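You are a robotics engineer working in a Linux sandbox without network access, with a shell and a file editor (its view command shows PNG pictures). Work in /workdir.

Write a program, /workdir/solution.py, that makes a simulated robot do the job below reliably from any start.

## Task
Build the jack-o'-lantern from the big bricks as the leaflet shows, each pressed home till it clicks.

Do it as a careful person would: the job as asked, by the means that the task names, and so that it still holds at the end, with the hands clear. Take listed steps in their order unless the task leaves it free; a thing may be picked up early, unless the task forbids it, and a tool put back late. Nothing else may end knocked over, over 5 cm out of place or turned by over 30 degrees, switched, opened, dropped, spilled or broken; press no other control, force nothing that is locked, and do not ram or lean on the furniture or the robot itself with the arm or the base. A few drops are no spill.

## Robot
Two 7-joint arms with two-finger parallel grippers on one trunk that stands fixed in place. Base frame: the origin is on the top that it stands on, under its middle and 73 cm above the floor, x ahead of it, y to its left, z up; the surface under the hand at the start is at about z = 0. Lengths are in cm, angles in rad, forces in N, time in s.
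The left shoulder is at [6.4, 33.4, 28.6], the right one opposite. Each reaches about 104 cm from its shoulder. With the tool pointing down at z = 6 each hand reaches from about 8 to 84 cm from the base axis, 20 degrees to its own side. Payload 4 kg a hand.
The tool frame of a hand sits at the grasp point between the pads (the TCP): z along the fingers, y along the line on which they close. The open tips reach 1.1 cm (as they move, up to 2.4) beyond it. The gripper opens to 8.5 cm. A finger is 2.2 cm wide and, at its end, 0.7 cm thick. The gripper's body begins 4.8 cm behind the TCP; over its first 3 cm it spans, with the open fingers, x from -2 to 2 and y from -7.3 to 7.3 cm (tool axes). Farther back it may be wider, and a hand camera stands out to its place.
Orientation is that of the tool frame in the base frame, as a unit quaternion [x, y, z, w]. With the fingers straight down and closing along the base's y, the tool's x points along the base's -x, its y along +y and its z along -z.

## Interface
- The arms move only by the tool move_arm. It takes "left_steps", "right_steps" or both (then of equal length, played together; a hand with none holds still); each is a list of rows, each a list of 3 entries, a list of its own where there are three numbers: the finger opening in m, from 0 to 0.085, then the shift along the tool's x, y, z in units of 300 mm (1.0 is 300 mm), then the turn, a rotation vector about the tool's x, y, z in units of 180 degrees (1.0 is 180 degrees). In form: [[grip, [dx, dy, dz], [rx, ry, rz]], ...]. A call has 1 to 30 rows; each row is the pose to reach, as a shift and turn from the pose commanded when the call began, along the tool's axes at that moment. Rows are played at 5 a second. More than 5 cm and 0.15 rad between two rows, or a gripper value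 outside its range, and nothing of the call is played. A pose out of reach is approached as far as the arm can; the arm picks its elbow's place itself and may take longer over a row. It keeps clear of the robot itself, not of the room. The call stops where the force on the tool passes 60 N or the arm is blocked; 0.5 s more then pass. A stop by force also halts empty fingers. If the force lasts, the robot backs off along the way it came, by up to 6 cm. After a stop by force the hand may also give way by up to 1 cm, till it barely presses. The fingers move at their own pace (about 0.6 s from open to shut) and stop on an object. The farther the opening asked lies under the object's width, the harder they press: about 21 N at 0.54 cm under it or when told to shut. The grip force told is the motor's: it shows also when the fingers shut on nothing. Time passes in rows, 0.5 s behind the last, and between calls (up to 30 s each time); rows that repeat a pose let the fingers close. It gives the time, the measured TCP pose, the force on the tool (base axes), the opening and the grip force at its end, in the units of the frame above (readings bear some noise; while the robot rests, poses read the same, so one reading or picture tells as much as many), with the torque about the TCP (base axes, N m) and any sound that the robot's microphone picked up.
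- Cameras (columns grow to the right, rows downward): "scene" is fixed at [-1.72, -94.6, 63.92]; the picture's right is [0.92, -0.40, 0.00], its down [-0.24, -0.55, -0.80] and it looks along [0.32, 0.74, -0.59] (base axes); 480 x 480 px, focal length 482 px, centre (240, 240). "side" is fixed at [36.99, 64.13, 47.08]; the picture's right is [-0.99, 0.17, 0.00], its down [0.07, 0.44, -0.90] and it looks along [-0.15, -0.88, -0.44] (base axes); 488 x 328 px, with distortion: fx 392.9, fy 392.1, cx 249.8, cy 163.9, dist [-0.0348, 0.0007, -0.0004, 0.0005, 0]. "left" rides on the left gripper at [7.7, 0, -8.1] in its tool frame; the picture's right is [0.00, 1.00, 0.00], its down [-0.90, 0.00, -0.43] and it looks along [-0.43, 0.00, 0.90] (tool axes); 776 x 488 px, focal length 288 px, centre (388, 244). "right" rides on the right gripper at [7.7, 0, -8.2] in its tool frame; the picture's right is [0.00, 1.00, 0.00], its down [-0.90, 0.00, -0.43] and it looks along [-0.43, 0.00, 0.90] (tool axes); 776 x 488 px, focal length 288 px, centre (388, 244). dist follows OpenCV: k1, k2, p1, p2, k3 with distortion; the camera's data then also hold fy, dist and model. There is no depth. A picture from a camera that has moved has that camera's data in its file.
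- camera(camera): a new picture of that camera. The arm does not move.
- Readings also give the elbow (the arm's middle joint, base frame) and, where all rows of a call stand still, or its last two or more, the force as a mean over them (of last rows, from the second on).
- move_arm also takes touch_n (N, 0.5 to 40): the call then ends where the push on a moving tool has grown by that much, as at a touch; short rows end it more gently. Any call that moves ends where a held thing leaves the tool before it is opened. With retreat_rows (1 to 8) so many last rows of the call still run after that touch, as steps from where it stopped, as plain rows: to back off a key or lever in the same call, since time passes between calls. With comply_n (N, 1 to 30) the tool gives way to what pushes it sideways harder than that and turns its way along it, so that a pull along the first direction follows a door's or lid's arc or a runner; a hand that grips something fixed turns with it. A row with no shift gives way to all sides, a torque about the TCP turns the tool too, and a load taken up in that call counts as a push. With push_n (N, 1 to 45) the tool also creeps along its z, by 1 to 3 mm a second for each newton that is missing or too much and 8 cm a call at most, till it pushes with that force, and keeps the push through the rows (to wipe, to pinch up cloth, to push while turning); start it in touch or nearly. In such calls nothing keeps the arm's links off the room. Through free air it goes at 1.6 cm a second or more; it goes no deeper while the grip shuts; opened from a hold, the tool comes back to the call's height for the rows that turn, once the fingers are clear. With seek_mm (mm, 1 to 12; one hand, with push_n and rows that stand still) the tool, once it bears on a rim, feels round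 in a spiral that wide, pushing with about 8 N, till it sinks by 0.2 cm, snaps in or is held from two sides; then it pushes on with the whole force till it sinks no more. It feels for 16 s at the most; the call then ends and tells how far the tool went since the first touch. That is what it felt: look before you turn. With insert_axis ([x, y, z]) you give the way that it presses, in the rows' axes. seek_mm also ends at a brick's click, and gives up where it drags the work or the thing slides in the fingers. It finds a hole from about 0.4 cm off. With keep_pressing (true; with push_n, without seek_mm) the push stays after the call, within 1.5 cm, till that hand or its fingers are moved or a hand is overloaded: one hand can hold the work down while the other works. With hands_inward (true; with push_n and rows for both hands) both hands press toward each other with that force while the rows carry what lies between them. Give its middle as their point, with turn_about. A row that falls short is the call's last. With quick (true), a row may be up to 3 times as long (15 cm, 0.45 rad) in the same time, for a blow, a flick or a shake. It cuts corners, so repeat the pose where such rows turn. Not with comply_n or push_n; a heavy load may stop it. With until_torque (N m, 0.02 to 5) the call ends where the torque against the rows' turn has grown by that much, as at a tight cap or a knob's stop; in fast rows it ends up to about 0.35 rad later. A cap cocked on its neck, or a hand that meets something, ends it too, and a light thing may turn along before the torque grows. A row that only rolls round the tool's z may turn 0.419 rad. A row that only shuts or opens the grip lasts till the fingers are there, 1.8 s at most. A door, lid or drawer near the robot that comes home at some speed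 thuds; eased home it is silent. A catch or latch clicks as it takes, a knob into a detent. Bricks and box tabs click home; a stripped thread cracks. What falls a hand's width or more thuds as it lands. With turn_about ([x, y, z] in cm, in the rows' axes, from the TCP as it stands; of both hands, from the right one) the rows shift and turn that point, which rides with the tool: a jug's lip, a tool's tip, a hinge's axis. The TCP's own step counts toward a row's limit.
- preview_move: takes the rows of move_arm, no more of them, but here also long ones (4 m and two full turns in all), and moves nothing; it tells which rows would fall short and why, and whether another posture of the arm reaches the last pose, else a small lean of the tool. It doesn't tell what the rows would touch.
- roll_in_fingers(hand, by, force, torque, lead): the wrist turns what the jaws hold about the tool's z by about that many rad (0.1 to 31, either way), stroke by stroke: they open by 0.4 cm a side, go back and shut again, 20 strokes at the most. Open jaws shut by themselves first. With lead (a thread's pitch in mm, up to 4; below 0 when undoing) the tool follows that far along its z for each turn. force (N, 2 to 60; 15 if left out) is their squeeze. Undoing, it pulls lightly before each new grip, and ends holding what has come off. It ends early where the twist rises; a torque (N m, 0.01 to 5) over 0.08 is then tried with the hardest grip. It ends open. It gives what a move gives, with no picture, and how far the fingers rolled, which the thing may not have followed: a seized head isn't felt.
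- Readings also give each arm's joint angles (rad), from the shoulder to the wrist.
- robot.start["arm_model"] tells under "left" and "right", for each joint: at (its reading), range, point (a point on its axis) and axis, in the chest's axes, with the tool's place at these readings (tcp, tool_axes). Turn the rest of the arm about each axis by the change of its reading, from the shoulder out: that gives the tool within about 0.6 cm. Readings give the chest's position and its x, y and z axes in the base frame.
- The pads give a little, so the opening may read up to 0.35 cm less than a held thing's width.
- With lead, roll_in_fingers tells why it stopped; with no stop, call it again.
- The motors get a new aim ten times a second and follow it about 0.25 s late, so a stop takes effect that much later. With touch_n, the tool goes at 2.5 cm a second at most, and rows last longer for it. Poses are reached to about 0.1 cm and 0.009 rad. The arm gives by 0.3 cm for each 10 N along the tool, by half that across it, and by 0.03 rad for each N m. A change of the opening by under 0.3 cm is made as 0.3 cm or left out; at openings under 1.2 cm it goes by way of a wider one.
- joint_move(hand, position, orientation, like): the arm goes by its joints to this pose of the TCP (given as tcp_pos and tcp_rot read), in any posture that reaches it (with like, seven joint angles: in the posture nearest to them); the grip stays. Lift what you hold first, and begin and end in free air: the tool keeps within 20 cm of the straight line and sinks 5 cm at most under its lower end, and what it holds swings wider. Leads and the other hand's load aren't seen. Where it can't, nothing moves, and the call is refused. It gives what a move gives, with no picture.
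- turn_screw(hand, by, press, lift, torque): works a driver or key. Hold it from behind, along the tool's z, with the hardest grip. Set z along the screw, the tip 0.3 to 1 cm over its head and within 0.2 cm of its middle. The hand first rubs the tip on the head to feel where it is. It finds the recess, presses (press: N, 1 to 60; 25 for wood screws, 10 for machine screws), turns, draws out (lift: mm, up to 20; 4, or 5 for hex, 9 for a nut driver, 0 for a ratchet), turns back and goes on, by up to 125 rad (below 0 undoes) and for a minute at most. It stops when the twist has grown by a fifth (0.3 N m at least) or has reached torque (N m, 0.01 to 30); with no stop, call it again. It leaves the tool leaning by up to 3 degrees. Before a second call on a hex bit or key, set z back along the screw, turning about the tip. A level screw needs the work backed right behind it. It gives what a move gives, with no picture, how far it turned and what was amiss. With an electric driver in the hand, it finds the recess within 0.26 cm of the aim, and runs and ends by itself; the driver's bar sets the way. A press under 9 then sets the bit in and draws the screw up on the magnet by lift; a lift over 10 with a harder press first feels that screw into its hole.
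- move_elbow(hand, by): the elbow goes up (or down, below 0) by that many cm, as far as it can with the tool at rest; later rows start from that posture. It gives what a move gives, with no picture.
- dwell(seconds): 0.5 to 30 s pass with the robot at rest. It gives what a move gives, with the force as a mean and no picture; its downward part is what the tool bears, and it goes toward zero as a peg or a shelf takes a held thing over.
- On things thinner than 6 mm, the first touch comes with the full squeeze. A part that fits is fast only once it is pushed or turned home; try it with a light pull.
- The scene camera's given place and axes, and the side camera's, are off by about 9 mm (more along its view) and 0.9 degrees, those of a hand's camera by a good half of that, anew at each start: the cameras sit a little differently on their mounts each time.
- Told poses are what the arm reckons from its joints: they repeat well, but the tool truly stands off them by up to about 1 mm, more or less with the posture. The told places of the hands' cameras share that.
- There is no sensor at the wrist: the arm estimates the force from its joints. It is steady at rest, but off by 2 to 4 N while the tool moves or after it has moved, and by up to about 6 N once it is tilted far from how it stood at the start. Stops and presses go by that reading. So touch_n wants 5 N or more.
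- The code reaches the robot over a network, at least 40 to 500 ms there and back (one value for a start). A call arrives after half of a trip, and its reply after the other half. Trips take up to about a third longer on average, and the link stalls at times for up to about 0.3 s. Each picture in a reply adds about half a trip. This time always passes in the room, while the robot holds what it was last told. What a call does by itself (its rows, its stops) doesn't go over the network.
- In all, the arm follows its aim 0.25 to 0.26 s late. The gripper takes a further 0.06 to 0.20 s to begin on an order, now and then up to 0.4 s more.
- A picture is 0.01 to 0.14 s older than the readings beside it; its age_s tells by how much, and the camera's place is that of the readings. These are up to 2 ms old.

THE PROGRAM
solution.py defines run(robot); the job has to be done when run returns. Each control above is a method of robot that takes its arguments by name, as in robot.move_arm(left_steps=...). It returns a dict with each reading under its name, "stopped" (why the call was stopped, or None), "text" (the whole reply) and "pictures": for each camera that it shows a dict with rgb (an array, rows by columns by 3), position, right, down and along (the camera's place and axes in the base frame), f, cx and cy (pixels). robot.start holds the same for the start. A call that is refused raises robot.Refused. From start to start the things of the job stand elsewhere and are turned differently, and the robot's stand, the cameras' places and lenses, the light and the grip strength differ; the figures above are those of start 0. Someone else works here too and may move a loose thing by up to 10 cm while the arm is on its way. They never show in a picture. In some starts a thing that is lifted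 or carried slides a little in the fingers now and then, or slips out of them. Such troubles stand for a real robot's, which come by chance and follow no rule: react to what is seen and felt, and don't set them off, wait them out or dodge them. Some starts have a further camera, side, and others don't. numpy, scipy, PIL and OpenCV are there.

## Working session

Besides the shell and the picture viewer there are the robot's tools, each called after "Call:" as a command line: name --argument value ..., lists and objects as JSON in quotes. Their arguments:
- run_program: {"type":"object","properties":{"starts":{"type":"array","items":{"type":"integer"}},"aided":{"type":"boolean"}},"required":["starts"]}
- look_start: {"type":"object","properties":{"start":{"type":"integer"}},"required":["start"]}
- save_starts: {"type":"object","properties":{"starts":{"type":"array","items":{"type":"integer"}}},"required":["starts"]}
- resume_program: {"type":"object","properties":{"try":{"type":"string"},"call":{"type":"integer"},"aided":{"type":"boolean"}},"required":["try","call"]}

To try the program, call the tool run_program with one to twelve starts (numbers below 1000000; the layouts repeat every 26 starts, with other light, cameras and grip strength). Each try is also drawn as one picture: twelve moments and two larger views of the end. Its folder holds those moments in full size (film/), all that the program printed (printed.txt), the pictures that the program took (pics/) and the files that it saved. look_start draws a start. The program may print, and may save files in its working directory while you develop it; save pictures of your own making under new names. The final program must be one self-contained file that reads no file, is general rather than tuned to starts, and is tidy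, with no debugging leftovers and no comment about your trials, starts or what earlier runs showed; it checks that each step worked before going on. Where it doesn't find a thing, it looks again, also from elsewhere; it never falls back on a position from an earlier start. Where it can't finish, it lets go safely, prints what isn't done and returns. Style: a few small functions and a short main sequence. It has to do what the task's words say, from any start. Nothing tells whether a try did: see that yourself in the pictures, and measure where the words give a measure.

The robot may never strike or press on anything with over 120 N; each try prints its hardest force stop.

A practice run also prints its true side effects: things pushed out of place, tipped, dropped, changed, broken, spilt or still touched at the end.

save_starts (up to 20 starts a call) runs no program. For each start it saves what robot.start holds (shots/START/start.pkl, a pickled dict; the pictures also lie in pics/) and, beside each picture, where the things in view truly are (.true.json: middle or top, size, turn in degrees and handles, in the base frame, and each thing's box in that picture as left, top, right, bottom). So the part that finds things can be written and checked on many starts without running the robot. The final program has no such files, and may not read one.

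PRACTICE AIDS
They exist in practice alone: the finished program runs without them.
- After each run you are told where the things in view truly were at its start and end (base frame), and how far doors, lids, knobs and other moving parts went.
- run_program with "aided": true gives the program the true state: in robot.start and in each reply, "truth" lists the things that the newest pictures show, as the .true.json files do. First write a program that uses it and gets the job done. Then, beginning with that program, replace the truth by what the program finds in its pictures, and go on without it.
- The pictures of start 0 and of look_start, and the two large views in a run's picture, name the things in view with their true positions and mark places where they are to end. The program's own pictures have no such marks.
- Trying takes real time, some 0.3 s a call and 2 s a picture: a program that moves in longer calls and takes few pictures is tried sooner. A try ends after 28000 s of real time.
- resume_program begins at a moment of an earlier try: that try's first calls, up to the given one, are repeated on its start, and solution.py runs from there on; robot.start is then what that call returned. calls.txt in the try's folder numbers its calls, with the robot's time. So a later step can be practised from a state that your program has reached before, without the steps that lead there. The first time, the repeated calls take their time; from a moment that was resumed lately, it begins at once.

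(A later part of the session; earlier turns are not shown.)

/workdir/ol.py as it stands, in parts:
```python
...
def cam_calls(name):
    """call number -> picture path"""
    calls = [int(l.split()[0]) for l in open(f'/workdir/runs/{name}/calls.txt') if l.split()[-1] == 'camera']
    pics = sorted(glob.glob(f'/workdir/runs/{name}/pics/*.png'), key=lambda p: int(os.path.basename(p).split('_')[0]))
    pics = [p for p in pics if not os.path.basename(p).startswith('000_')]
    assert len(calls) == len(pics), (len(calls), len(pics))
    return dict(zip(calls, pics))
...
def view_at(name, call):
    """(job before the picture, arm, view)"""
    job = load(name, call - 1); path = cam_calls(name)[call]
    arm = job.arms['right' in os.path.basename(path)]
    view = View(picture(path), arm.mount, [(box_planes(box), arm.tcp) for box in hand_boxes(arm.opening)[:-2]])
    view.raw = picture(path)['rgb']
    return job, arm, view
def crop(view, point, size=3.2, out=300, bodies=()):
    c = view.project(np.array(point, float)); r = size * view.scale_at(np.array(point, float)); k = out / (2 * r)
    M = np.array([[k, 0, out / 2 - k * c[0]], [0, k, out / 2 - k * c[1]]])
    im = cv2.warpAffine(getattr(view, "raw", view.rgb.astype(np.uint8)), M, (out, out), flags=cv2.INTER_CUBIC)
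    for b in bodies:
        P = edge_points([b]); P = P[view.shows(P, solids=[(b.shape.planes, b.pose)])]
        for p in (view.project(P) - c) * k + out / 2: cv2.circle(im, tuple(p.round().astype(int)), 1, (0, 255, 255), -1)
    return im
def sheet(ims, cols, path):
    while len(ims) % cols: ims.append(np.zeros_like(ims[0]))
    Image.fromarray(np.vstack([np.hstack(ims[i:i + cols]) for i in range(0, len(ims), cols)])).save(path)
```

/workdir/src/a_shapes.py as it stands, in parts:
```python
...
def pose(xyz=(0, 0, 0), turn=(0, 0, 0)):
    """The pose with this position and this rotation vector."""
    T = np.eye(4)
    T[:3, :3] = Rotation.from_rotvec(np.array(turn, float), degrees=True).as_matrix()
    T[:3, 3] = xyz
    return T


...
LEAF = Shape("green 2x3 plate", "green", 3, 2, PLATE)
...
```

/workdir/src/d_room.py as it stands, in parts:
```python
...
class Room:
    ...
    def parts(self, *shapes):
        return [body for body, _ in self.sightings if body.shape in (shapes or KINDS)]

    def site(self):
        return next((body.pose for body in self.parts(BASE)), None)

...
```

```bash
cd /workdir; awk -F'[][]' '$2>=340' runs/030_start136/log.txt | cut -c1-150
```

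```text
[340]   push 11 [-0.02  0.02 -0.24  0.12  0.14  0.23] 11.1 False
[341]   push 17 [-0.01 -0.02  0.07  0.03  0.01  0.23] 15.9 True
[344] BUILT 9
[346] take black 2x2 [37.  18.3  1.9] right  tilt 0 lean 0 cost 0.1
[351]   hold [ 0.06 -0.02 -0.03 -0.12  0.34  0.16] 0.78 74 3.17
[353]   hold [ 0.04  0.   -0.03  0.05 -0.26  0.12] 0.84 80 3.17
[353]   site [-0.14 -0.05 -0.05 -0.26  0.35 -0.22] 0.9 457
[356]   hold [ 0.02  0.02  0.03 -0.04  0.04  0.03] 0.78 74 3.17
[356]   site [ 0.04  0.02 -0.01 -0.27  0.28  0.  ] 0.9 462
[357]   down (0, 0) [ 0.01 -0.04 -0.35  0.04 -0.01 -0.09] 6.6 False
[358] HEARD heard: pop
[358]   push 11 [ 0.01 -0.04 -0.34  0.06 -0.12 -0.09] 10.8 False
[359]   push 17 [ 0.02 -0.04 -0.33 -0.03 -0.25  0.02] 17.2 False
[362]   hold [-0.    0.   -0.    0.07 -0.44 -0.02] 0.73 69 3.17
[362]   site [-0.    0.   -0.04 -0.3   0.34 -0.02] 0.87 452
[363]   down (-0.06, 0) [ 0.02 -0.02 -0.28 -0.09  0.3  -0.09] 4.9 False
[364]   push 11 [ 0.02  0.   -0.22 -0.09  0.3  -0.09] 10.1 False
[365]   push 17 [ 0.04 -0.03  0.03 -0.19  0.17 -0.09] 17.4 True
[368] BUILT 10
[373] take black 2x2 [43.9 36.9  1.9] left  tilt 0 lean 0 cost 0.1
[378]   hold [ 0.02  0.01 -0.12  0.05  0.03  0.01] 0.8 76 3.17
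[380]   hold [ 0.02  0.01  0.02 -0.02 -0.5   0.  ] 0.75 71 3.17
[380]   site [-0.09 -0.12 -0.   -0.25  0.21  0.23] 0.95 578
[383]   hold [ 0.11 -0.   -0.06 -0.01 -0.74  0.02] 0.63 60 3.17
[383]   site [-0.01  0.    0.01 -0.24  0.13 -0.05] 0.94 500
[384]   down (0, 0) [ 0.05  0.04 -0.23 -0.03 -0.13 -0.11] 2.5 False
[385]   push 11 [ 0.06  0.02 -0.07 -0.03 -0.13 -0.11] 9.9 False
[386]   push 17 [ 0.05  0.03  0.09  0.02 -0.35 -0.11] 17.0 False
[389]   hold [-0.    0.01  0.03 -0.04 -2.2  -0.07] 0.56 53 3.17
[389]   site [ 0.05 -0.15  0.29 -0.66 -0.84 -0.21] 0.39 204
[389]   came along
[395]   press 14.0 [ 0.08  0.07  0.02 -0.28  0.09 -0.21] 14.4 True
[397] BUILT 11
[399] take orange 2x1 [34.9 33.   1.9] left  tilt 0 lean 0 cost 0.8
[404]   hold [ 0.1  -0.02 -0.16  0.03 -0.35 -0.01] 0.83 57 3.17
[406]   hold [ 0.01  0.02 -0.07 -0.03  0.43 -0.02] 0.91 63 3.17
[406]   site [-0.24 -0.03  0.02 -0.26  0.05  0.12] 0.87 501
[409]   hold [ 0.05  0.01  0.05 -0.03 -0.35 -0.01] 0.86 59 3.17
[409]   site [-0.01 -0.    0.01 -0.29  0.09 -0.02] 0.89 492
[410]   down (0, 0) [ 0.03 -0.01 -0.31  0.14 -0.04 -0.29] 5.6 True
[412] BUILT 12
[416] take orange 2x1 [16.8 16.2  1.4] right  tilt 19 lean 19 cost 0.6
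[421]   hold [ 0.06  0.04 -0.02 -0.03 -0.29 -0.09] 0.95 61 3.17
[424]   hold [-0.06 -0.05 -0.01  0.16  0.15 -0.12] 0.9 62 3.17
[424]   site [ 0.13  0.14 -0.07 -0.37  0.38 -0.19] 0.85 553
[427]   hold [-0.01  0.03 -0.01  0.12 -1.   -0.1 ] 0.74 51 3.17
[427]   site [-0.01  0.03 -0.03 -0.32  0.39  0.  ] 0.88 506
[428]   down (0, 0) [ 0.06 -0.02 -0.23  0.21 -0.1   0.01] 3.8 False
[429]   push 11 [ 0.04 -0.03 -0.    0.08 -0.01  0.01] 11.3 False
[431]   hold [ 0.15 -0.02 -0.21 -0.1  -0.97  0.09] 0.7 48 3.17
[431]   site [-0.08 -0.07  0.4  -0.49  0.2   0.18] 0.43 245
[431]   came along
[437]   press 10.0 [ 0.05 -0.04 -0.01  0.18  0.05 -0.19] 10.7 True
[438] BUILT 13
[443] take orange 2x4 [38.4 51.6  1.9] left  tilt 0 lean 0 cost 0.8
[448]   hold [ 0.05  0.03 -0.04  0.05  0.16  0.01] 0.85 127 3.17
[450]   hold [-0.01 -0.09  0.02  0.03 -0.01  0.1 ] 0.89 125 3.17
[450]   site [-0.15 -0.16  0.   -0.17  0.12  0.21] 0.88 495
[453]   hold [-0.03  0.05 -0.   -0.11  0.04 -0.06] 0.89 132 3.17
[453]   site [-0.02 -0.   -0.01 -0.14  0.05  0.04] 0.88 456
[454]   down (0, 0) [ 0.01 -0.   -0.36  0.21 -0.    0.03] 5.9 False
[455]   push 11 [ 0.01 -0.   -0.33  0.21 -0.    0.03] 10.7 False
[456]   push 17 [ 0.01 -0.   -0.31  0.21 -0.    0.03] 17.4 False
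[458]   hold [ 0.03 -0.02  0.03 -0.05 -0.13  0.01] 0.89 132 3.17
[458]   site [ 0.02 -0.1   0.77 -0.51  0.1   0.06] 0.86 462
[458]   came along
[464]   press 17.25 [-0.03 -0.08 -0.27  0.12  0.17  0.08] 18.1 False
[465]   press 26.5 [-0.03 -0.1   0.01  0.03  0.03  0.08] 25.5 True
[467] BUILT 14
[469] take orange slope [28.8 51.4  1.9] left  tilt 0 lean 0 cost 1.4
[474]   hold [ 0.02 -0.01 -0.12 -0.04 -1.74 -0.08] 0.8 68 3.17
[476]   hold [ 0.07  0.06  0.04 -0.04  1.47 -0.06] 0.9 69 3.17
[476]   site [-0.02 -0.05  0.01 -0.29  0.02  0.06] 0.79 448
[479]   hold [-0.02 -0.04  0.03  0.07  0.08 -0.01] 0.86 73 3.17
[479]   site [-0.    0.02  0.01 -0.31  0.02 -0.04] 0.88 446
[480]   down (0, 0) [-0.02  0.05 -0.25  0.14 -0.44  0.12] 5.4 False
[481]   push 11 [-0.01  0.03  0.02  0.03 -0.46  0.13] 10.6 True
[483] BUILT 15
[487] take orange slope [23.4 38.8  1.9] right move tilt 15 lean 0 cost 0.8
[492]   hold [ 0.09  0.01  0.03 -0.    0.41 -0.01] 0.94 67 3.17
[494]   hold [-0.02 -0.    0.04 -0.08  0.08  0.09] 0.92 65 3.17
[495]   set down [28.18 25.62  0.95] 0 True
[499] take orange slope [28.2 25.7  1.9] right  tilt 0 lean 0 cost 0.2
[504]   hold [-0.02 -0.01 -0.05 -0.12 -0.09 -0.06] 0.91 85 3.17
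[506]   hold [-0.07  0.    0.06 -0.04  0.19  0.03] 0.9 84 3.17
[506]   site [ 0.1   0.17 -0.04 -0.39  0.2  -0.35] 0.91 559
[509]   hold [-0.01  0.01 -0.03  0.08 -0.43 -0.1 ] 0.78 73 3.17
[509]   site [-0.01  0.02 -0.02 -0.36  0.23 -0.01] 0.93 513
[510]   down (0, 0) [-0.02 -0.03 -0.26  0.05  0.2  -0.12] 5.6 False
[511]   push 11 [-0.02 -0.03 -0.21  0.07  0.09 -0.01] 11.4 False
[512]   push 17 [ 0.02 -0.03  0.03 -0.   -0.16 -0.01] 17.5 False
[515]   hold [ 0.05  0.01 -0.06 -0.07 -0.08  0.1 ] 0.76 71 3.17
[515]   site [-0.03 -0.01  0.76 -0.43  0.32  0.13] 0.94 501
[515]   came along
[521]   press 14.0 [-0.   -0.06  0.    0.12  0.33  0.08] 14.1 True
[523] BUILT 16
[525] take green 2x3 plate [18.8 29.2  1.2] right  tilt 0 lean 0 cost 0.7
[530]   hold [ 0.06 -0.01 -0.08  0.02 -0.17  0.13] 0.97 111 3.17
[532]   hold [-0.05 -0.01  0.02 -0.05 -0.05  0.05] 0.92 106 3.17
[532]   site [-0.15 -0.14 -0.04 -0.41  0.29 -0.15] 0.91 547
[535]   hold [ 0.03  0.03 -0.01 -0.01 -0.09  0.05] 0.94 108 3.17
[535]   site [ 0.03  0.03 -0.08 -0.37  0.28 -0.  ] 0.9 568
[536]   down (0, 0) [ 0.06  0.   -0.27  0.03 -0.05  0.05] 5.0 False
[537]   push 11 [ 0.06  0.   -0.24  0.15 -0.03  0.05] 10.2 False
[538]   push 17 [ 0.05  0.01 -0.14  0.15 -0.03  0.05] 15.2 False
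[540]   hold [-0.02  0.01 -0.02  0.03 -0.15 -0.06] 0.84 97 3.17
[540]   site [ 0.01  0.04  0.23 -0.1   0.43  0.25] 0.42 271
[540]   came along
[546]   press 17.25 [ 0.02 -0.02 -0.03 -0.08  0.01 -0.07] 15.5 True
[548] BUILT 17
[553] take brown 2x2 [22.7 -8.2  1.9] left  tilt 0 lean 0 cost 0.2
[558]   hold [ 0.1  -0.03 -0.12 -0.11 -0.52 -0.03] 0.82 77 3.17
[560]   hold [ 0.01  0.03 -0.02 -0.09  0.01  0.08] 0.84 80 3.17
[560]   site [-0.17 -0.16  0.02 -0.33  0.05  0.18] 0.92 627
[563]   hold [-0.02 -0.03 -0.03  0.08 -0.14  0.09] 0.87 83 3.17
[563]   site [-0.02 -0.   -0.02 -0.35  0.06  0.02] 0.85 534
[564]   down (0, 0) [ 0.07  0.   -0.35  0.02 -0.19 -0.03] 4.4 False
[565]   push 11 [ 0.08  0.01 -0.34 -0.05 -0.44 -0.03] 11.7 False
[566]   push 17 [ 0.09  0.01 -0.34 -0.03 -0.55 -0.03] 16.7 False
[569]   hold [ 0.01  0.01  0.04 -0.05  0.06  0.1 ] 0.85 81 3.17
[569]   site [ 0.02  0.    0.01 -0.35  0.04 -0.04] 0.89 555
[570]   down (-0.06, 0) [ 0.01  0.01 -0.24  0.27  0.04 -0.16] 5.9 False
[571]   push 11 [ 0.02  0.02 -0.19  0.18 -0.1  -0.16] 10.2 False
[572]   push 17 [ 0.03  0.01  0.07  0.09 -0.23 -0.16] 18.4 True
[575] BUILT 18
[578] take brown tile [ 42.9 -27.6   1.2] right  tilt 0 lean 0 cost 0.2
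[583]   hold [ 0.04  0.02 -0.09  0.01  0.14 -0.05] 0.82 45 3.17
[585]   hold [-0.11 -0.    0.01 -0.01  0.17 -0.02] 0.82 45 3.17
[585]   site [ 0.03  0.1  -0.06 -0.47  0.3  -0.3 ] 0.91 657
[588]   hold [ 0.04 -0.03  0.03 -0.02  0.15  0.04] 0.76 42 3.17
[588]   site [ 0.02  0.02 -0.04 -0.44  0.29  0.01] 0.9 617
[589]   down (0, 0) [ 0.02 -0.03 -0.29  0.02 -0.33  0.19] 7.7 False
[590]   push 11 [ 0.02 -0.03 -0.25  0.02 -0.33  0.19] 9.6 False
[591]   push 17 [ 0.02 -0.02  0.   -0.01 -0.21  0.19] 16.1 True
[594] BUILT 19
```

```bash
cd /workdir; ls runs/030_start136 | head; sed -n 355,362p runs/030_start136/calls.txt; awk -F'[][]' '$2>=180 && $2<=344' runs/030_start136/log.txt | grep -v 'hold\|site' | cut -c1-150; grep -l 'pop' runs/*/log.txt | xargs grep -B3 -A3 'pop' | cut -c1-170
```

```text
calls.txt
film
film.png
log.txt
pics
printed.txt
solution.py
states.pkl
355 699.3 s move_arm
356 699.5 s camera
357 703.1 s move_arm
358 704.7 s move_arm
359 706.2 s move_arm
360 708.2 s move_arm
361 709.1 s move_arm
362 709.4 s camera
[189]   down (0, 0) [ 0.01  0.02 -0.34  0.11  0.03  0.16] 5.8 False
[190]   push 11 [ 0.05  0.05 -0.17  0.11  0.03  0.16] 8.3 False
[191]   push 17 [ 0.04  0.02 -0.04 -0.08 -0.24  0.16] 17.4 True
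[194] BUILT 6
[196] take orange 2x3 [ 16.7 -17.1   1.5] left  tilt 14 lean 14 cost 0.6
[207]   down (0, 0) [-0.04  0.04 -0.33  0.14 -0.22 -0.06] 5.9 False
[208]   push 11 [-0.04  0.03 -0.3   0.14 -0.22 -0.06] 10.9 False
[209]   push 17 [-0.04 -0.   -0.01  0.14 -0.22 -0.17] 15.2 False
[212]   came along
[215] BUILT 7
[218] take orange 2x3 [20.2 47.9  1.8] left move tilt 30 lean 0 cost 1.4
[226]   set down [28.16 25.66  0.83] 0 False
[233] take orange 2x3 [28.3 25.6  1.9] right  tilt 0 lean 0 cost 0.3
[244]   down (0, 0) [ 0.03 -0.02 -0.34  0.05  0.07  0.1 ] 6.6 False
[245]   push 11 [ 0.03 -0.02 -0.31  0.05  0.07  0.1 ] 11.1 False
[246]   push 17 [ 0.02  0.01 -0.07  0.05  0.07  0.1 ] 12.6 False
[249]   came along
[255]   press 17.25 [ 0.03  0.02  0.02  0.12 -0.28 -0.1 ] 16.9 True
[257] BUILT 8
[259] take orange 2x2 [46.9 -4.9  1.8] right  tilt 0 lean 0 cost 0.2
[270]   down (0, 0) [-0.01  0.   -0.35 -0.1  -0.   -0.06] 6.9 False
[271]   push 11 [ 0.01 -0.01 -0.35 -0.08 -0.12 -0.05] 11.1 False
[272]   push 17 [ 0.02  0.   -0.34 -0.17 -0.25 -0.17] 13.8 False
[275]   down (-0.06, 0) [ 0.05 -0.11 -0.37 -0.32  0.27 -0.17] 8.7 False
[276]   push 11 [ 0.05 -0.11 -0.37 -0.32  0.27 -0.17] 11.1 False
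[277]   push 17 [ 0.05 -0.12 -0.37 -0.45  0.36 -0.04] 17.7 False
[281]   down (0.06, 0) [ 0.11  0.03 -0.32 -0.03 -0.32 -0.04] 7.3 False
[282]   push 11 [ 0.11  0.03 -0.32 -0.03 -0.32 -0.04] 9.5 False
[283]   push 17 [ 0.11  0.02 -0.32 -0.03 -0.32 -0.04] 18.5 False
[287]   down (0, 0.06) [ 0.03 -0.03 -0.37  0.05 -0.09  0.32] 7.7 False
[288]   push 11 [ 0.03 -0.03 -0.37  0.05 -0.09  0.32] 10.0 False
[289]   push 17 [ 0.03 -0.03 -0.37  0.05 -0.09  0.32] 16.7 False
[293]   down (0, -0.06) [ 0.05 -0.06 -0.39 -0.04 -0.03  0.33] 6.2 False
[294]   push 11 [ 0.05 -0.07 -0.38 -0.04 -0.03  0.44] 12.9 False
[295]   push 17 [ 0.06 -0.08 -0.38 -0.06  0.09  0.44] 17.3 False
[299]   down (-0.12, 0) [-0.01 -0.07 -0.34  0.09  0.26 -0.09] 9.0 False
[300]   push 11 [-0.01 -0.07 -0.34  0.09  0.26 -0.09] 11.2 False
[301]   push 17 [-0.01 -0.08 -0.34 -0.03  0.24 -0.07] 18.0 False
[305]   down (0.12, 0) [ 0.08 -0.02 -0.33  0.15 -0.34 -0.28] 6.9 False
[306]   push 11 [ 0.08 -0.02 -0.33  0.15 -0.34 -0.15] 11.3 False
[307]   push 17 [ 0.08 -0.02 -0.33  0.15 -0.34 -0.15] 15.4 False
[311]   down (0, 0) [ 0.01 -0.03 -0.35  0.18 -0.31  0.47] 6.2 False
[312]   push 11 [ 0.01 -0.03 -0.35  0.18 -0.31  0.47] 12.6 False
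[313]   push 17 [ 0.02 -0.04 -0.35  0.2  -0.43  0.47] 17.1 False
[316] TROUBLE the orange 2x2 did not go onto the studs [28.6  4.4 11.1]
[324]   set down [24.1  19.52  0.75] 0 False
[328] take orange 2x2 [24.1 19.6  1.9] right  tilt 0 lean 0 cost 0.1
[339]   down (0, 0) [-0.02  0.02 -0.27  0.01  0.12  0.23] 5.5 False
[340]   push 11 [-0.02  0.02 -0.24  0.12  0.14  0.23] 11.1 False
[341]   push 17 [-0.01 -0.02  0.07  0.03  0.01  0.23] 15.9 True
[344] BUILT 9
runs/024_start0/log.txt-[163] push11 brick in seat [-0.02  0.02 -0.06  0.09  0.16 -0.21] F 9.8 True
runs/024_start0/log.txt-[165]   hold [-0.    0.    0.01  0.02  0.02 -0.01] 0.9 82 3.15
runs/024_start0/log.txt-[165] push16 brick in seat [-0.03  0.02 -0.06  0.11  0.18 -0.23] F 13.8 True
runs/024_start0/log.txt:[166] HEARD heard: pop
runs/024_start0/log.txt-[168]   hold [-0.02  0.03  0.02  0.01  0.17  0.03] 0.9 82 3.15
runs/024_start0/log.txt-[168]   site [-0.12  0.08  0.03 -0.11 -0.31  0.65] 0.45 173
--
runs/030_start136/log.txt-[356]   hold [ 0.02  0.02  0.03 -0.04  0.04  0.03] 0.78 74 3.17
runs/030_start136/log.txt-[356]   site [ 0.04  0.02 -0.01 -0.27  0.28  0.  ] 0.9 462
runs/030_start136/log.txt-[357]   down (0, 0) [ 0.01 -0.04 -0.35  0.04 -0.01 -0.09] 6.6 False
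runs/030_start136/log.txt:[358] HEARD heard: pop
runs/030_start136/log.txt-[358]   push 11 [ 0.01 -0.04 -0.34  0.06 -0.12 -0.09] 10.8 False
runs/030_start136/log.txt-[359]   push 17 [ 0.02 -0.04 -0.33 -0.03 -0.25  0.02] 17.2 False
runs/030_start136/log.txt-[362]   hold [-0.    0.   -0.    0.07 -0.44 -0.02] 0.73 69 3.17
--
runs/030_start137/log.txt-[393]   down (0, 0) [-0.02  0.   -0.3  -0.13 -0.01  0.09] 4.4 False
runs/030_start137/log.txt-[394]   push 11 [-0.01  0.02 -0.15 -0.29 -0.01  0.09] 8.9 False
runs/030_start137/log.txt-[395]   push 17 [-0.03  0.01  0.01  0.03 -0.   -0.07] 17.8 False
runs/030_start137/log.txt:[396] HEARD heard: click, pop
runs/030_start137/log.txt-[398]   hold [ 0.07 -0.01  0.01  0.04 -0.25  0.1 ] 0.69 59 3.16
runs/030_start137/log.txt-[398]   site [ 0.14  0.05  0.56  0.02 -0.04  0.06] 0.48 234
runs/030_start137/log.txt-[398]   came along
```

```bash
cd /workdir; cat > t30.py <<'E'
from ol import *
run='030_start136'
cc=cam_calls(run); print([c for c in cc if 340<c<460])
ims=[]
for c in (356,362,380,409,424,427,431,450):
    job,arm,view=view_at(run,c)
    p=(job.room.site()@pose((0,0,5)))[:3,3]
    im=crop(view,p,8.5,480)
    cv2.putText(im,str(c),(5,20),0,0.7,(255,0,0),2)
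    ims.append(im)
sheet(ims,4,'a.png')
E
python t30.py
```

```text
[346, 351, 353, 356, 362, 373, 378, 380, 383, 389, 399, 404, 406, 409, 416, 421, 424, 427, 431, 443, 448, 450, 453, 458]
```

View /workdir/tmp/a.png

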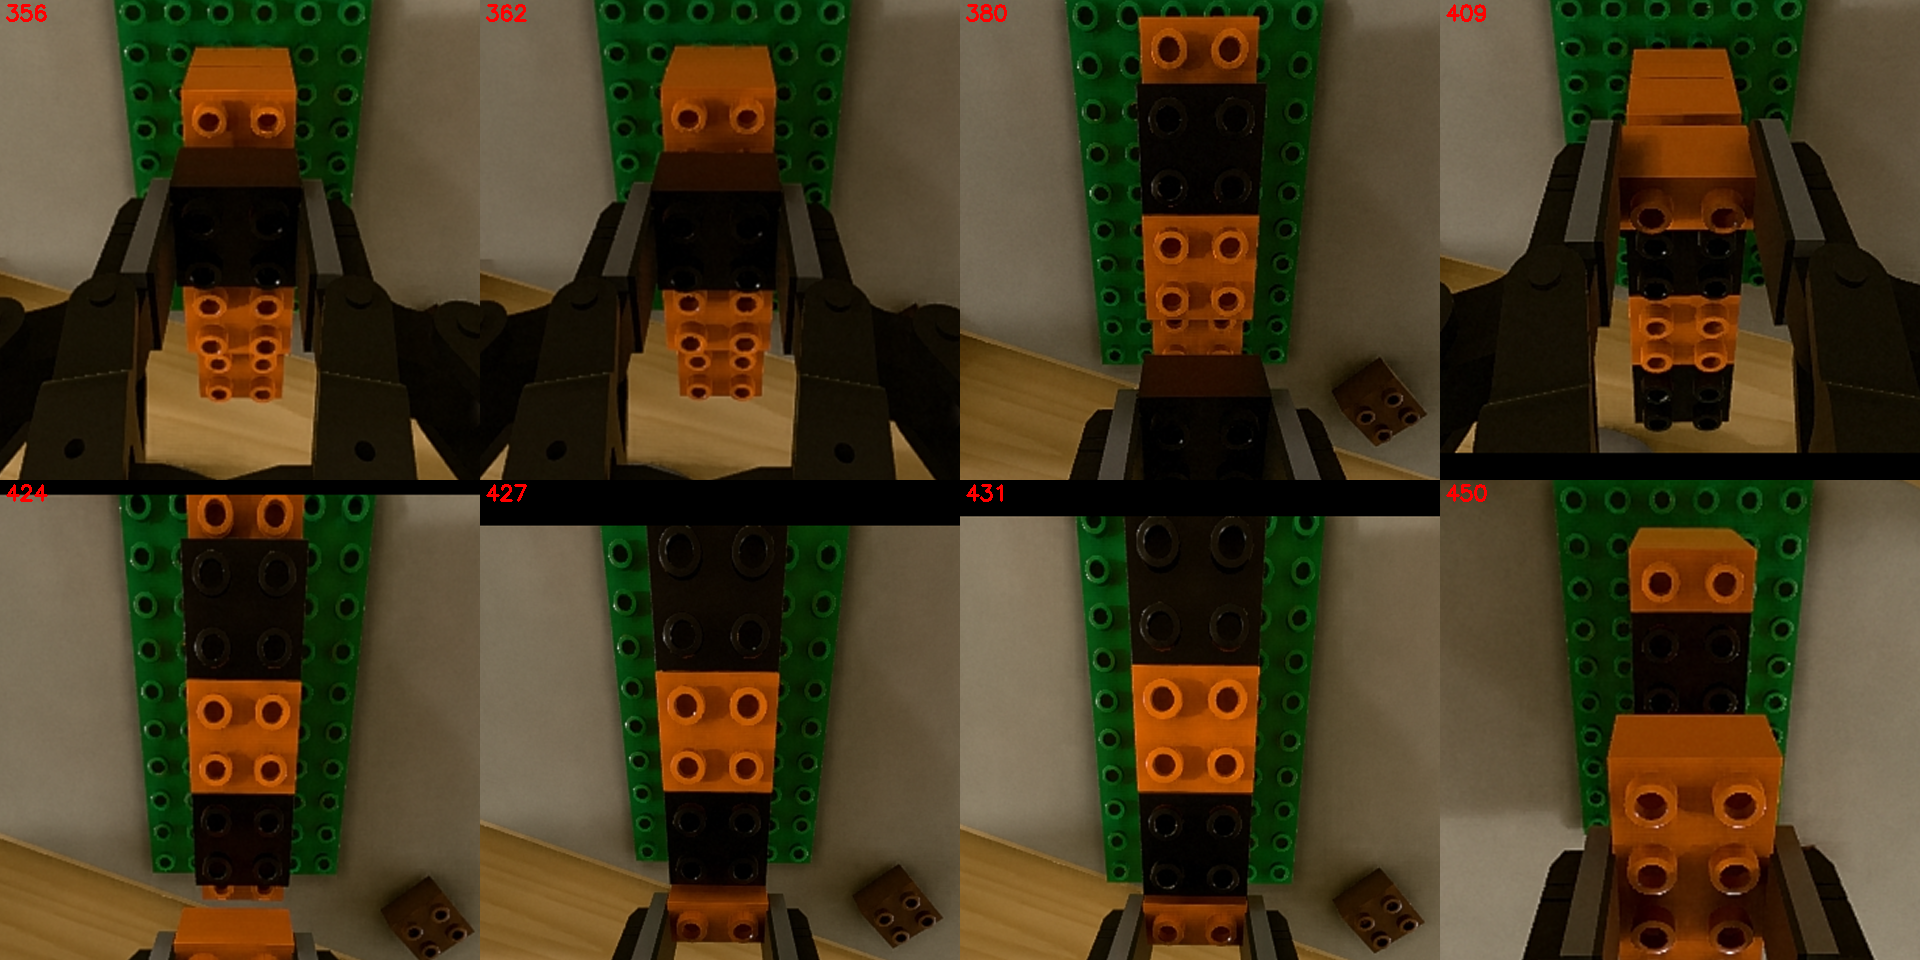

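```bash
cd /workdir; cat > t30.py <<'E'
from ol import *
run='030_start136'
cc=cam_calls(run); print([c for c in cc if 440<c<600])
ims=[]
for c in (458,476,479,506,509,515,532,560):
    job,arm,view=view_at(run,c)
    p=(job.room.site()@pose((0,0,5)))[:3,3]
    im=crop(view,p,11,480)
    cv2.putText(im,f'{c} {arm.side}',(5,20),0,0.7,(255,0,0),2)
    ims.append(im)
sheet(ims,4,'a.png')
print(job.room.site())
E
python t30.py
```

```text
[443, 448, 450, 453, 458, 469, 474, 476, 479, 487, 492, 494, 499, 504, 506, 509, 515, 525, 530, 532, 535, 540, 553, 558, 560, 563, 569, 578, 583, 585, 588]
[[-0.93345639  0.35868437 -0.00216482 28.89640785]
 [-0.35865863 -0.93343637 -0.00778023  4.76799053]
 [-0.00481137 -0.00648608  0.99996739  0.8204154 ]
 [ 0.          0.          0.          1.        ]]
```

View /workdir/tmp/a.png

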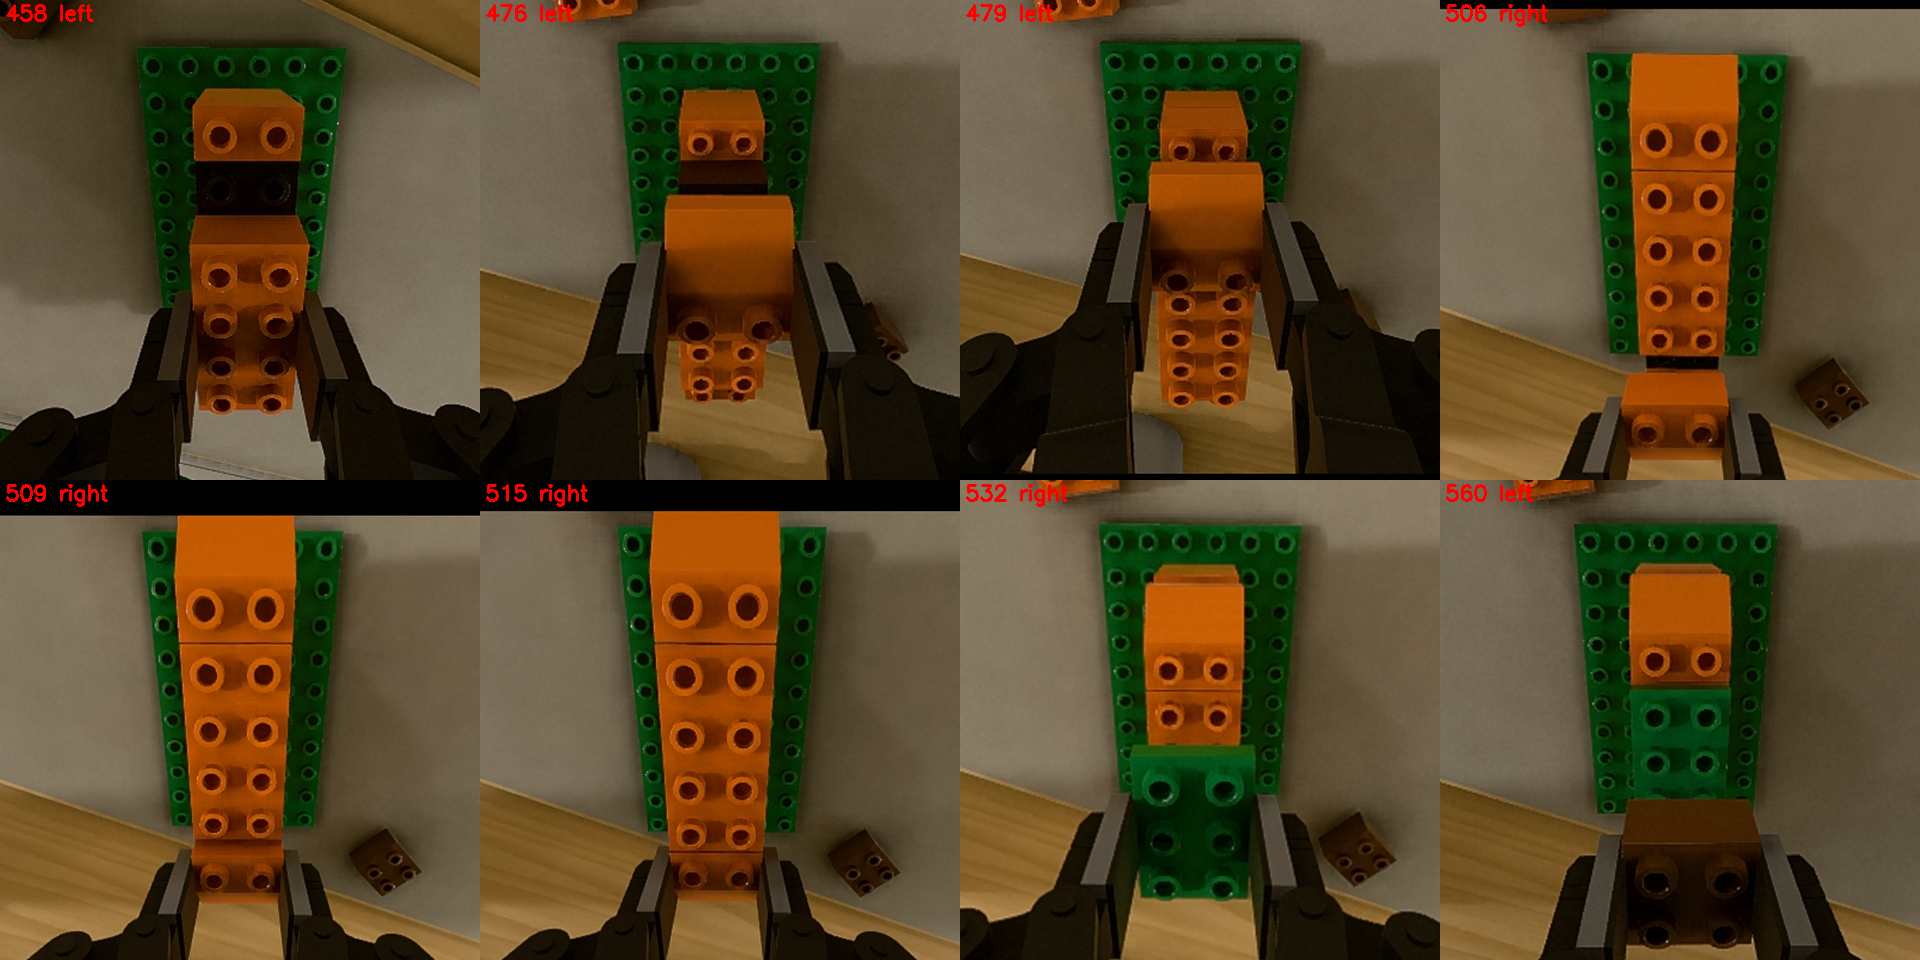

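```bash
cd /workdir; awk -F'[][]' '$2>=470' runs/030_start132/log.txt | cut -c1-150; cat > t30.py <<'E'
from ol import *
run='030_start132'
cc=cam_calls(run); L=[c for c in cc if 486<c<560]; print(L)
ims=[]
for c in L[:12]:
    job,arm,view=view_at(run,c)
    p=(job.room.site()@pose((0,0,3)))[:3,3]
    im=crop(view,p,13,480,bodies=job.room.parts(LEAF))
    cv2.putText(im,f'{c} {arm.side}',(5,20),0,0.7,(255,0,0),2)
    ims.append(im)
sheet(ims,4,'a.png')
print(job.room.site())
E
python t30.py
```

```text
[472]   hold [ 0.02  0.01 -0.02 -0.01  0.23  0.16] 0.88 101 3.16
[474]   hold [-0.08  0.03 -0.01  0.01  0.19 -0.12] 0.89 95 3.16
[474]   site [ 0.01 -0.04  0.03 -0.19  0.07 -0.01] 0.95 457
[477]   hold [-0.02  0.02  0.01  0.07 -0.08 -0.05] 0.92 98 3.16
[477]   site [ 0.01  0.02  0.05 -0.19  0.05 -0.03] 0.93 431
[478]   down (0, 0) [ 0.03  0.   -0.29 -0.26 -0.05  0.15] 5.0 False
[479]   push 11 [ 0.03  0.   -0.25 -0.23 -0.17  0.15] 9.9 False
[480]   push 17 [ 0.03  0.   -0.12 -0.23 -0.17  0.15] 15.4 False
[483]   hold [ 0.01 -0.01 -0.01  0.04  0.13 -0.05] 0.92 98 3.16
[483]   site [ 0.1  -0.05  0.67 -0.16 -0.05 -0.15] 0.96 438
[483]   came along
[489]   press 17.25 [-0.03  0.04 -0.04 -0.26 -0.05  0.14] 17.0 False
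[490]   press 26.5 [-0.01 -0.04  0.09  0.02 -0.22  0.25] 25.0 True
[491] STOPPED stopped in row 3 (left hand): the held thing left the tool; the commanded pose is now the measured one
[491]   short left_joint angles: [0.344, 0.436, -0.719, 1.939, 0.36, 0.902, 1.431] | stopped in row 3 (left hand): the held thing left the tool; the c
[491] TROUBLE the left hand did not get through: stopped in row 3 (left hand): the held thing left the tool; the commanded pose is now the measured on
[540] TROUBLE the green 2x3 plate is no longer where it was [37.2  0.  10.6]
[549] TROUBLE the green 2x3 plate is no longer where it was [32.  -2.4 10.5]
[557] TROUBLE the green 2x3 plate is no longer where it was [26.7 14.6  8.4]
[629] TROUBLE the green 2x3 plate is no longer where it was [37.2 -0.  10.6]
[666] TROUBLE the green 2x3 plate is no longer where it was [37.1  0.  10.5]
[703] TROUBLE the green 2x3 plate is no longer where it was [37.2 -0.  10.6]
[740] TROUBLE the green 2x3 plate is no longer where it was [37.2  0.1 10.6]
[495, 497, 501, 504, 509, 512, 516, 519, 524, 527, 530, 532, 535, 538, 540, 545, 547, 549, 553, 555, 557]
[[-0.89216494  0.45170929  0.00066531 29.0326705 ]
 [-0.45170883 -0.89215907 -0.00336469  3.75429706]
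 [-0.0009263  -0.00330239  0.99999412  0.94799235]
 [ 0.          0.          0.          1.        ]]
```

View /workdir/tmp/a.png

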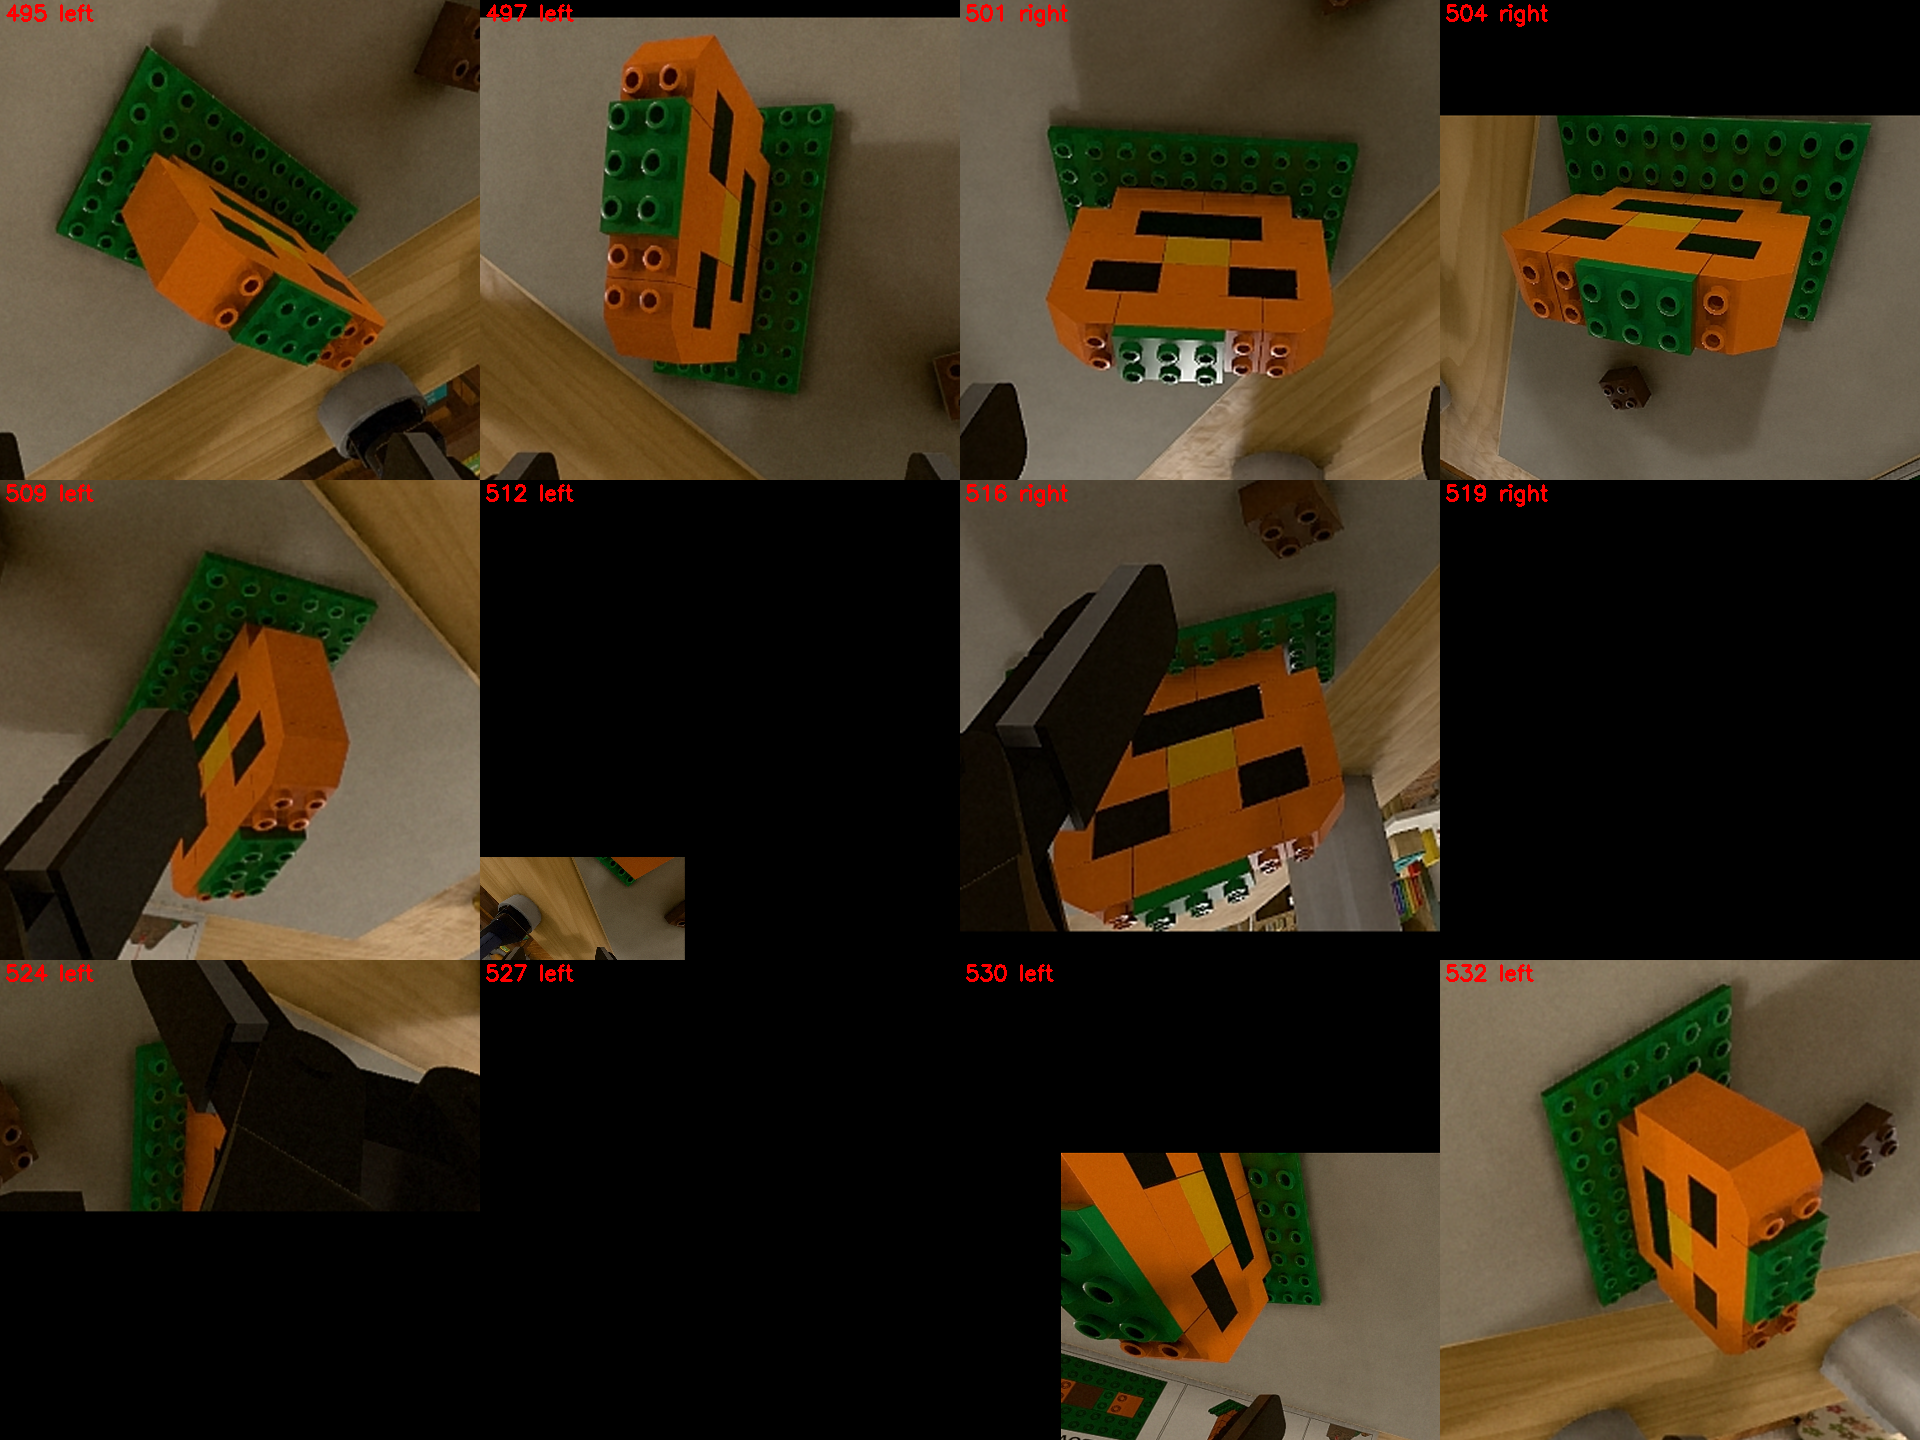

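```bash
cd /workdir; grep -h -B6 'left the tool; the commanded pose is now the measured one$\|has slid\|does not hold' runs/02[5-9]*/log.txt runs/030*/log.txt | grep -v '  short' | cut -c1-150
```

```text
[152]   hold [-0.02 -0.01 -0.01 -0.03  0.15 -0.09] 0.85 77 3.15
[152]   site [ 0.02 -0.02 -0.02  0.18 -0.02 -0.03] 0.91 336
[153]   down (0, 0) [ 0.01 -0.02 -0.31 -0.15 -0.15  0.11] 4.9 False
[154]   push 11 [ 0.02 -0.04 -0.01  0.08 -0.37  0.11] 10.2 True
[156] BUILT 4
[158] take orange 2x2 [ 36.1 -28.9   1.9] left  tilt 0 lean 0 cost 0.7
[162] STOPPED stopped in row 3 (left hand): the held thing left the tool; the commanded pose is now the measured one
--
[120]   press 17.25 [ 0.01  0.   -0.04  0.28  0.03  0.07] 16.5 True
[122] BUILT 1
[124] take orange 2x3 [ 35.2 -59.5   1.9] right  tilt 0 lean 0 cost 0.6
[129]   hold [-0.08  0.03 -0.08  0.03  0.11  0.15] 0.88 108 3.17
[131]   hold [ 0.01  0.01 -0.43 -0.04 -0.59 -0.11] 0.9 104 3.17
[131]   site [ 0.09  0.02  0.    0.09 -0.08  0.02] 0.92 396
[131] TROUBLE the orange 2x3 has slid in the fingers [ 32.  -49.8   8.1]
--
[186]   came along
[192]   press 17.25 [ 0.01 -0.01 -0.26  0.24  0.2  -0.22] 17.1 False
[193]   press 26.5 [ 0.03 -0.    0.    0.42  0.05 -0.22] 26.0 True
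[195] BUILT 3
[197] take orange 2x2 [ 38.6 -65.4   1.9] right  tilt 0 lean 0 cost 0.8
[202]   hold [ 0.04 -0.07 -0.06  0.02  0.29 -0.13] 0.86 74 3.17
[203] STOPPED stopped in row 8 (right hand): the held thing left the tool; the commanded pose is now the measured one
--
[312] take orange 2x2 [ 31.1 -25.4   1.9] right  tilt 0 lean 0 cost 1.0
[317]   hold [-0.09  0.02 -0.06  0.01  0.4   0.11] 0.87 83 3.17
[319]   hold [ 0.03  0.04 -0.43 -0.03 -1.06 -0.05] 0.89 77 3.17
[319]   site [ 0.02 -0.03  0.02  0.06 -0.23  0.12] 0.93 562
[322]   hold [ 0.02 -0.04 -0.05  0.01 -0.16 -0.04] 0.85 81 3.17
[322]   site [ 0.01 -0.    0.01  0.07 -0.21  0.01] 0.94 560
[322] TROUBLE the orange 2x2 has slid in the fingers [ 31.6 -47.5  11.7]
--
[369] take orange slope [29.1 34.9  1.8] left move tilt 40 lean 0 cost 1.1
[374]   hold [-0.08 -0.01 -0.01  0.02  0.37 -0.03] 0.62 53 3.17
[376]   hold [-0.02  0.01 -0.01  0.03 -0.67 -0.01] 0.58 49 3.17
[377]   set down [38.14 35.35  0.85] 0 False
[382] take orange slope [38.2 35.2  1.9] left  tilt 0 lean 0 cost 0.5
[387]   hold [ 0.05  0.01 -0.09 -0.03 -0.34  0.19] 0.85 79 3.17
[388] STOPPED stopped in row 18 (left hand): the held thing left the tool; the commanded pose is now the measured one
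--
[283]   site [-0.01 -0.01 -0.02 -0.07  0.02 -0.01] 0.88 501
[284]   down (0, 0) [-0.03 -0.07 -0.52 -0.15  0.05 -0.15] 14.0 False
[285]   push 11 [-0.03 -0.07 -0.52 -0.07 -0.03 -0.15] 10.9 False
[286]   push 17 [-0.03 -0.08 -0.51 -0.15  0.05 -0.15] 17.2 False
[289]   hold [ 0.02  0.01  0.03  0.06 -0.12  0.  ] 0.44 38 3.16
[289]   site [ 0.01 -0.01  0.02 -0.01 -0.01  0.05] 0.9 505
[289] TROUBLE the black 2x2 has slid in the fingers [ 31.2 -20.6  11.1]
--
[480]   push 17 [ 0.03  0.   -0.12 -0.23 -0.17  0.15] 15.4 False
[483]   hold [ 0.01 -0.01 -0.01  0.04  0.13 -0.05] 0.92 98 3.16
[483]   site [ 0.1  -0.05  0.67 -0.16 -0.05 -0.15] 0.96 438
[483]   came along
[489]   press 17.25 [-0.03  0.04 -0.04 -0.26 -0.05  0.14] 17.0 False
[490]   press 26.5 [-0.01 -0.04  0.09  0.02 -0.22  0.25] 25.0 True
[491] STOPPED stopped in row 3 (left hand): the held thing left the tool; the commanded pose is now the measured one
--
[465] take brown tile [ 34.6 -36.9   1.2] right  tilt 0 lean 0 cost 0.9
[470]   hold [ 0.02 -0.03 -0.04  0.02 -0.08  0.02] 0.66 37 3.16
[472]   hold [-0.08  0.   -0.01  0.04 -0.08 -0.04] 0.8 39 3.16
[472]   site [ 0.03 -0.11  0.06 -0.12  0.04  0.13] 0.86 629
[475]   hold [ -0.36  -0.     0.26   0.02 -26.01  -0.02] 0.82 41 3.16
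[475]   site [-0.01  0.01  0.06 -0.08  0.05  0.04] 0.85 583
[475] TROUBLE the brown tile has slid in the fingers [25.2 -2.8 17. ]
```

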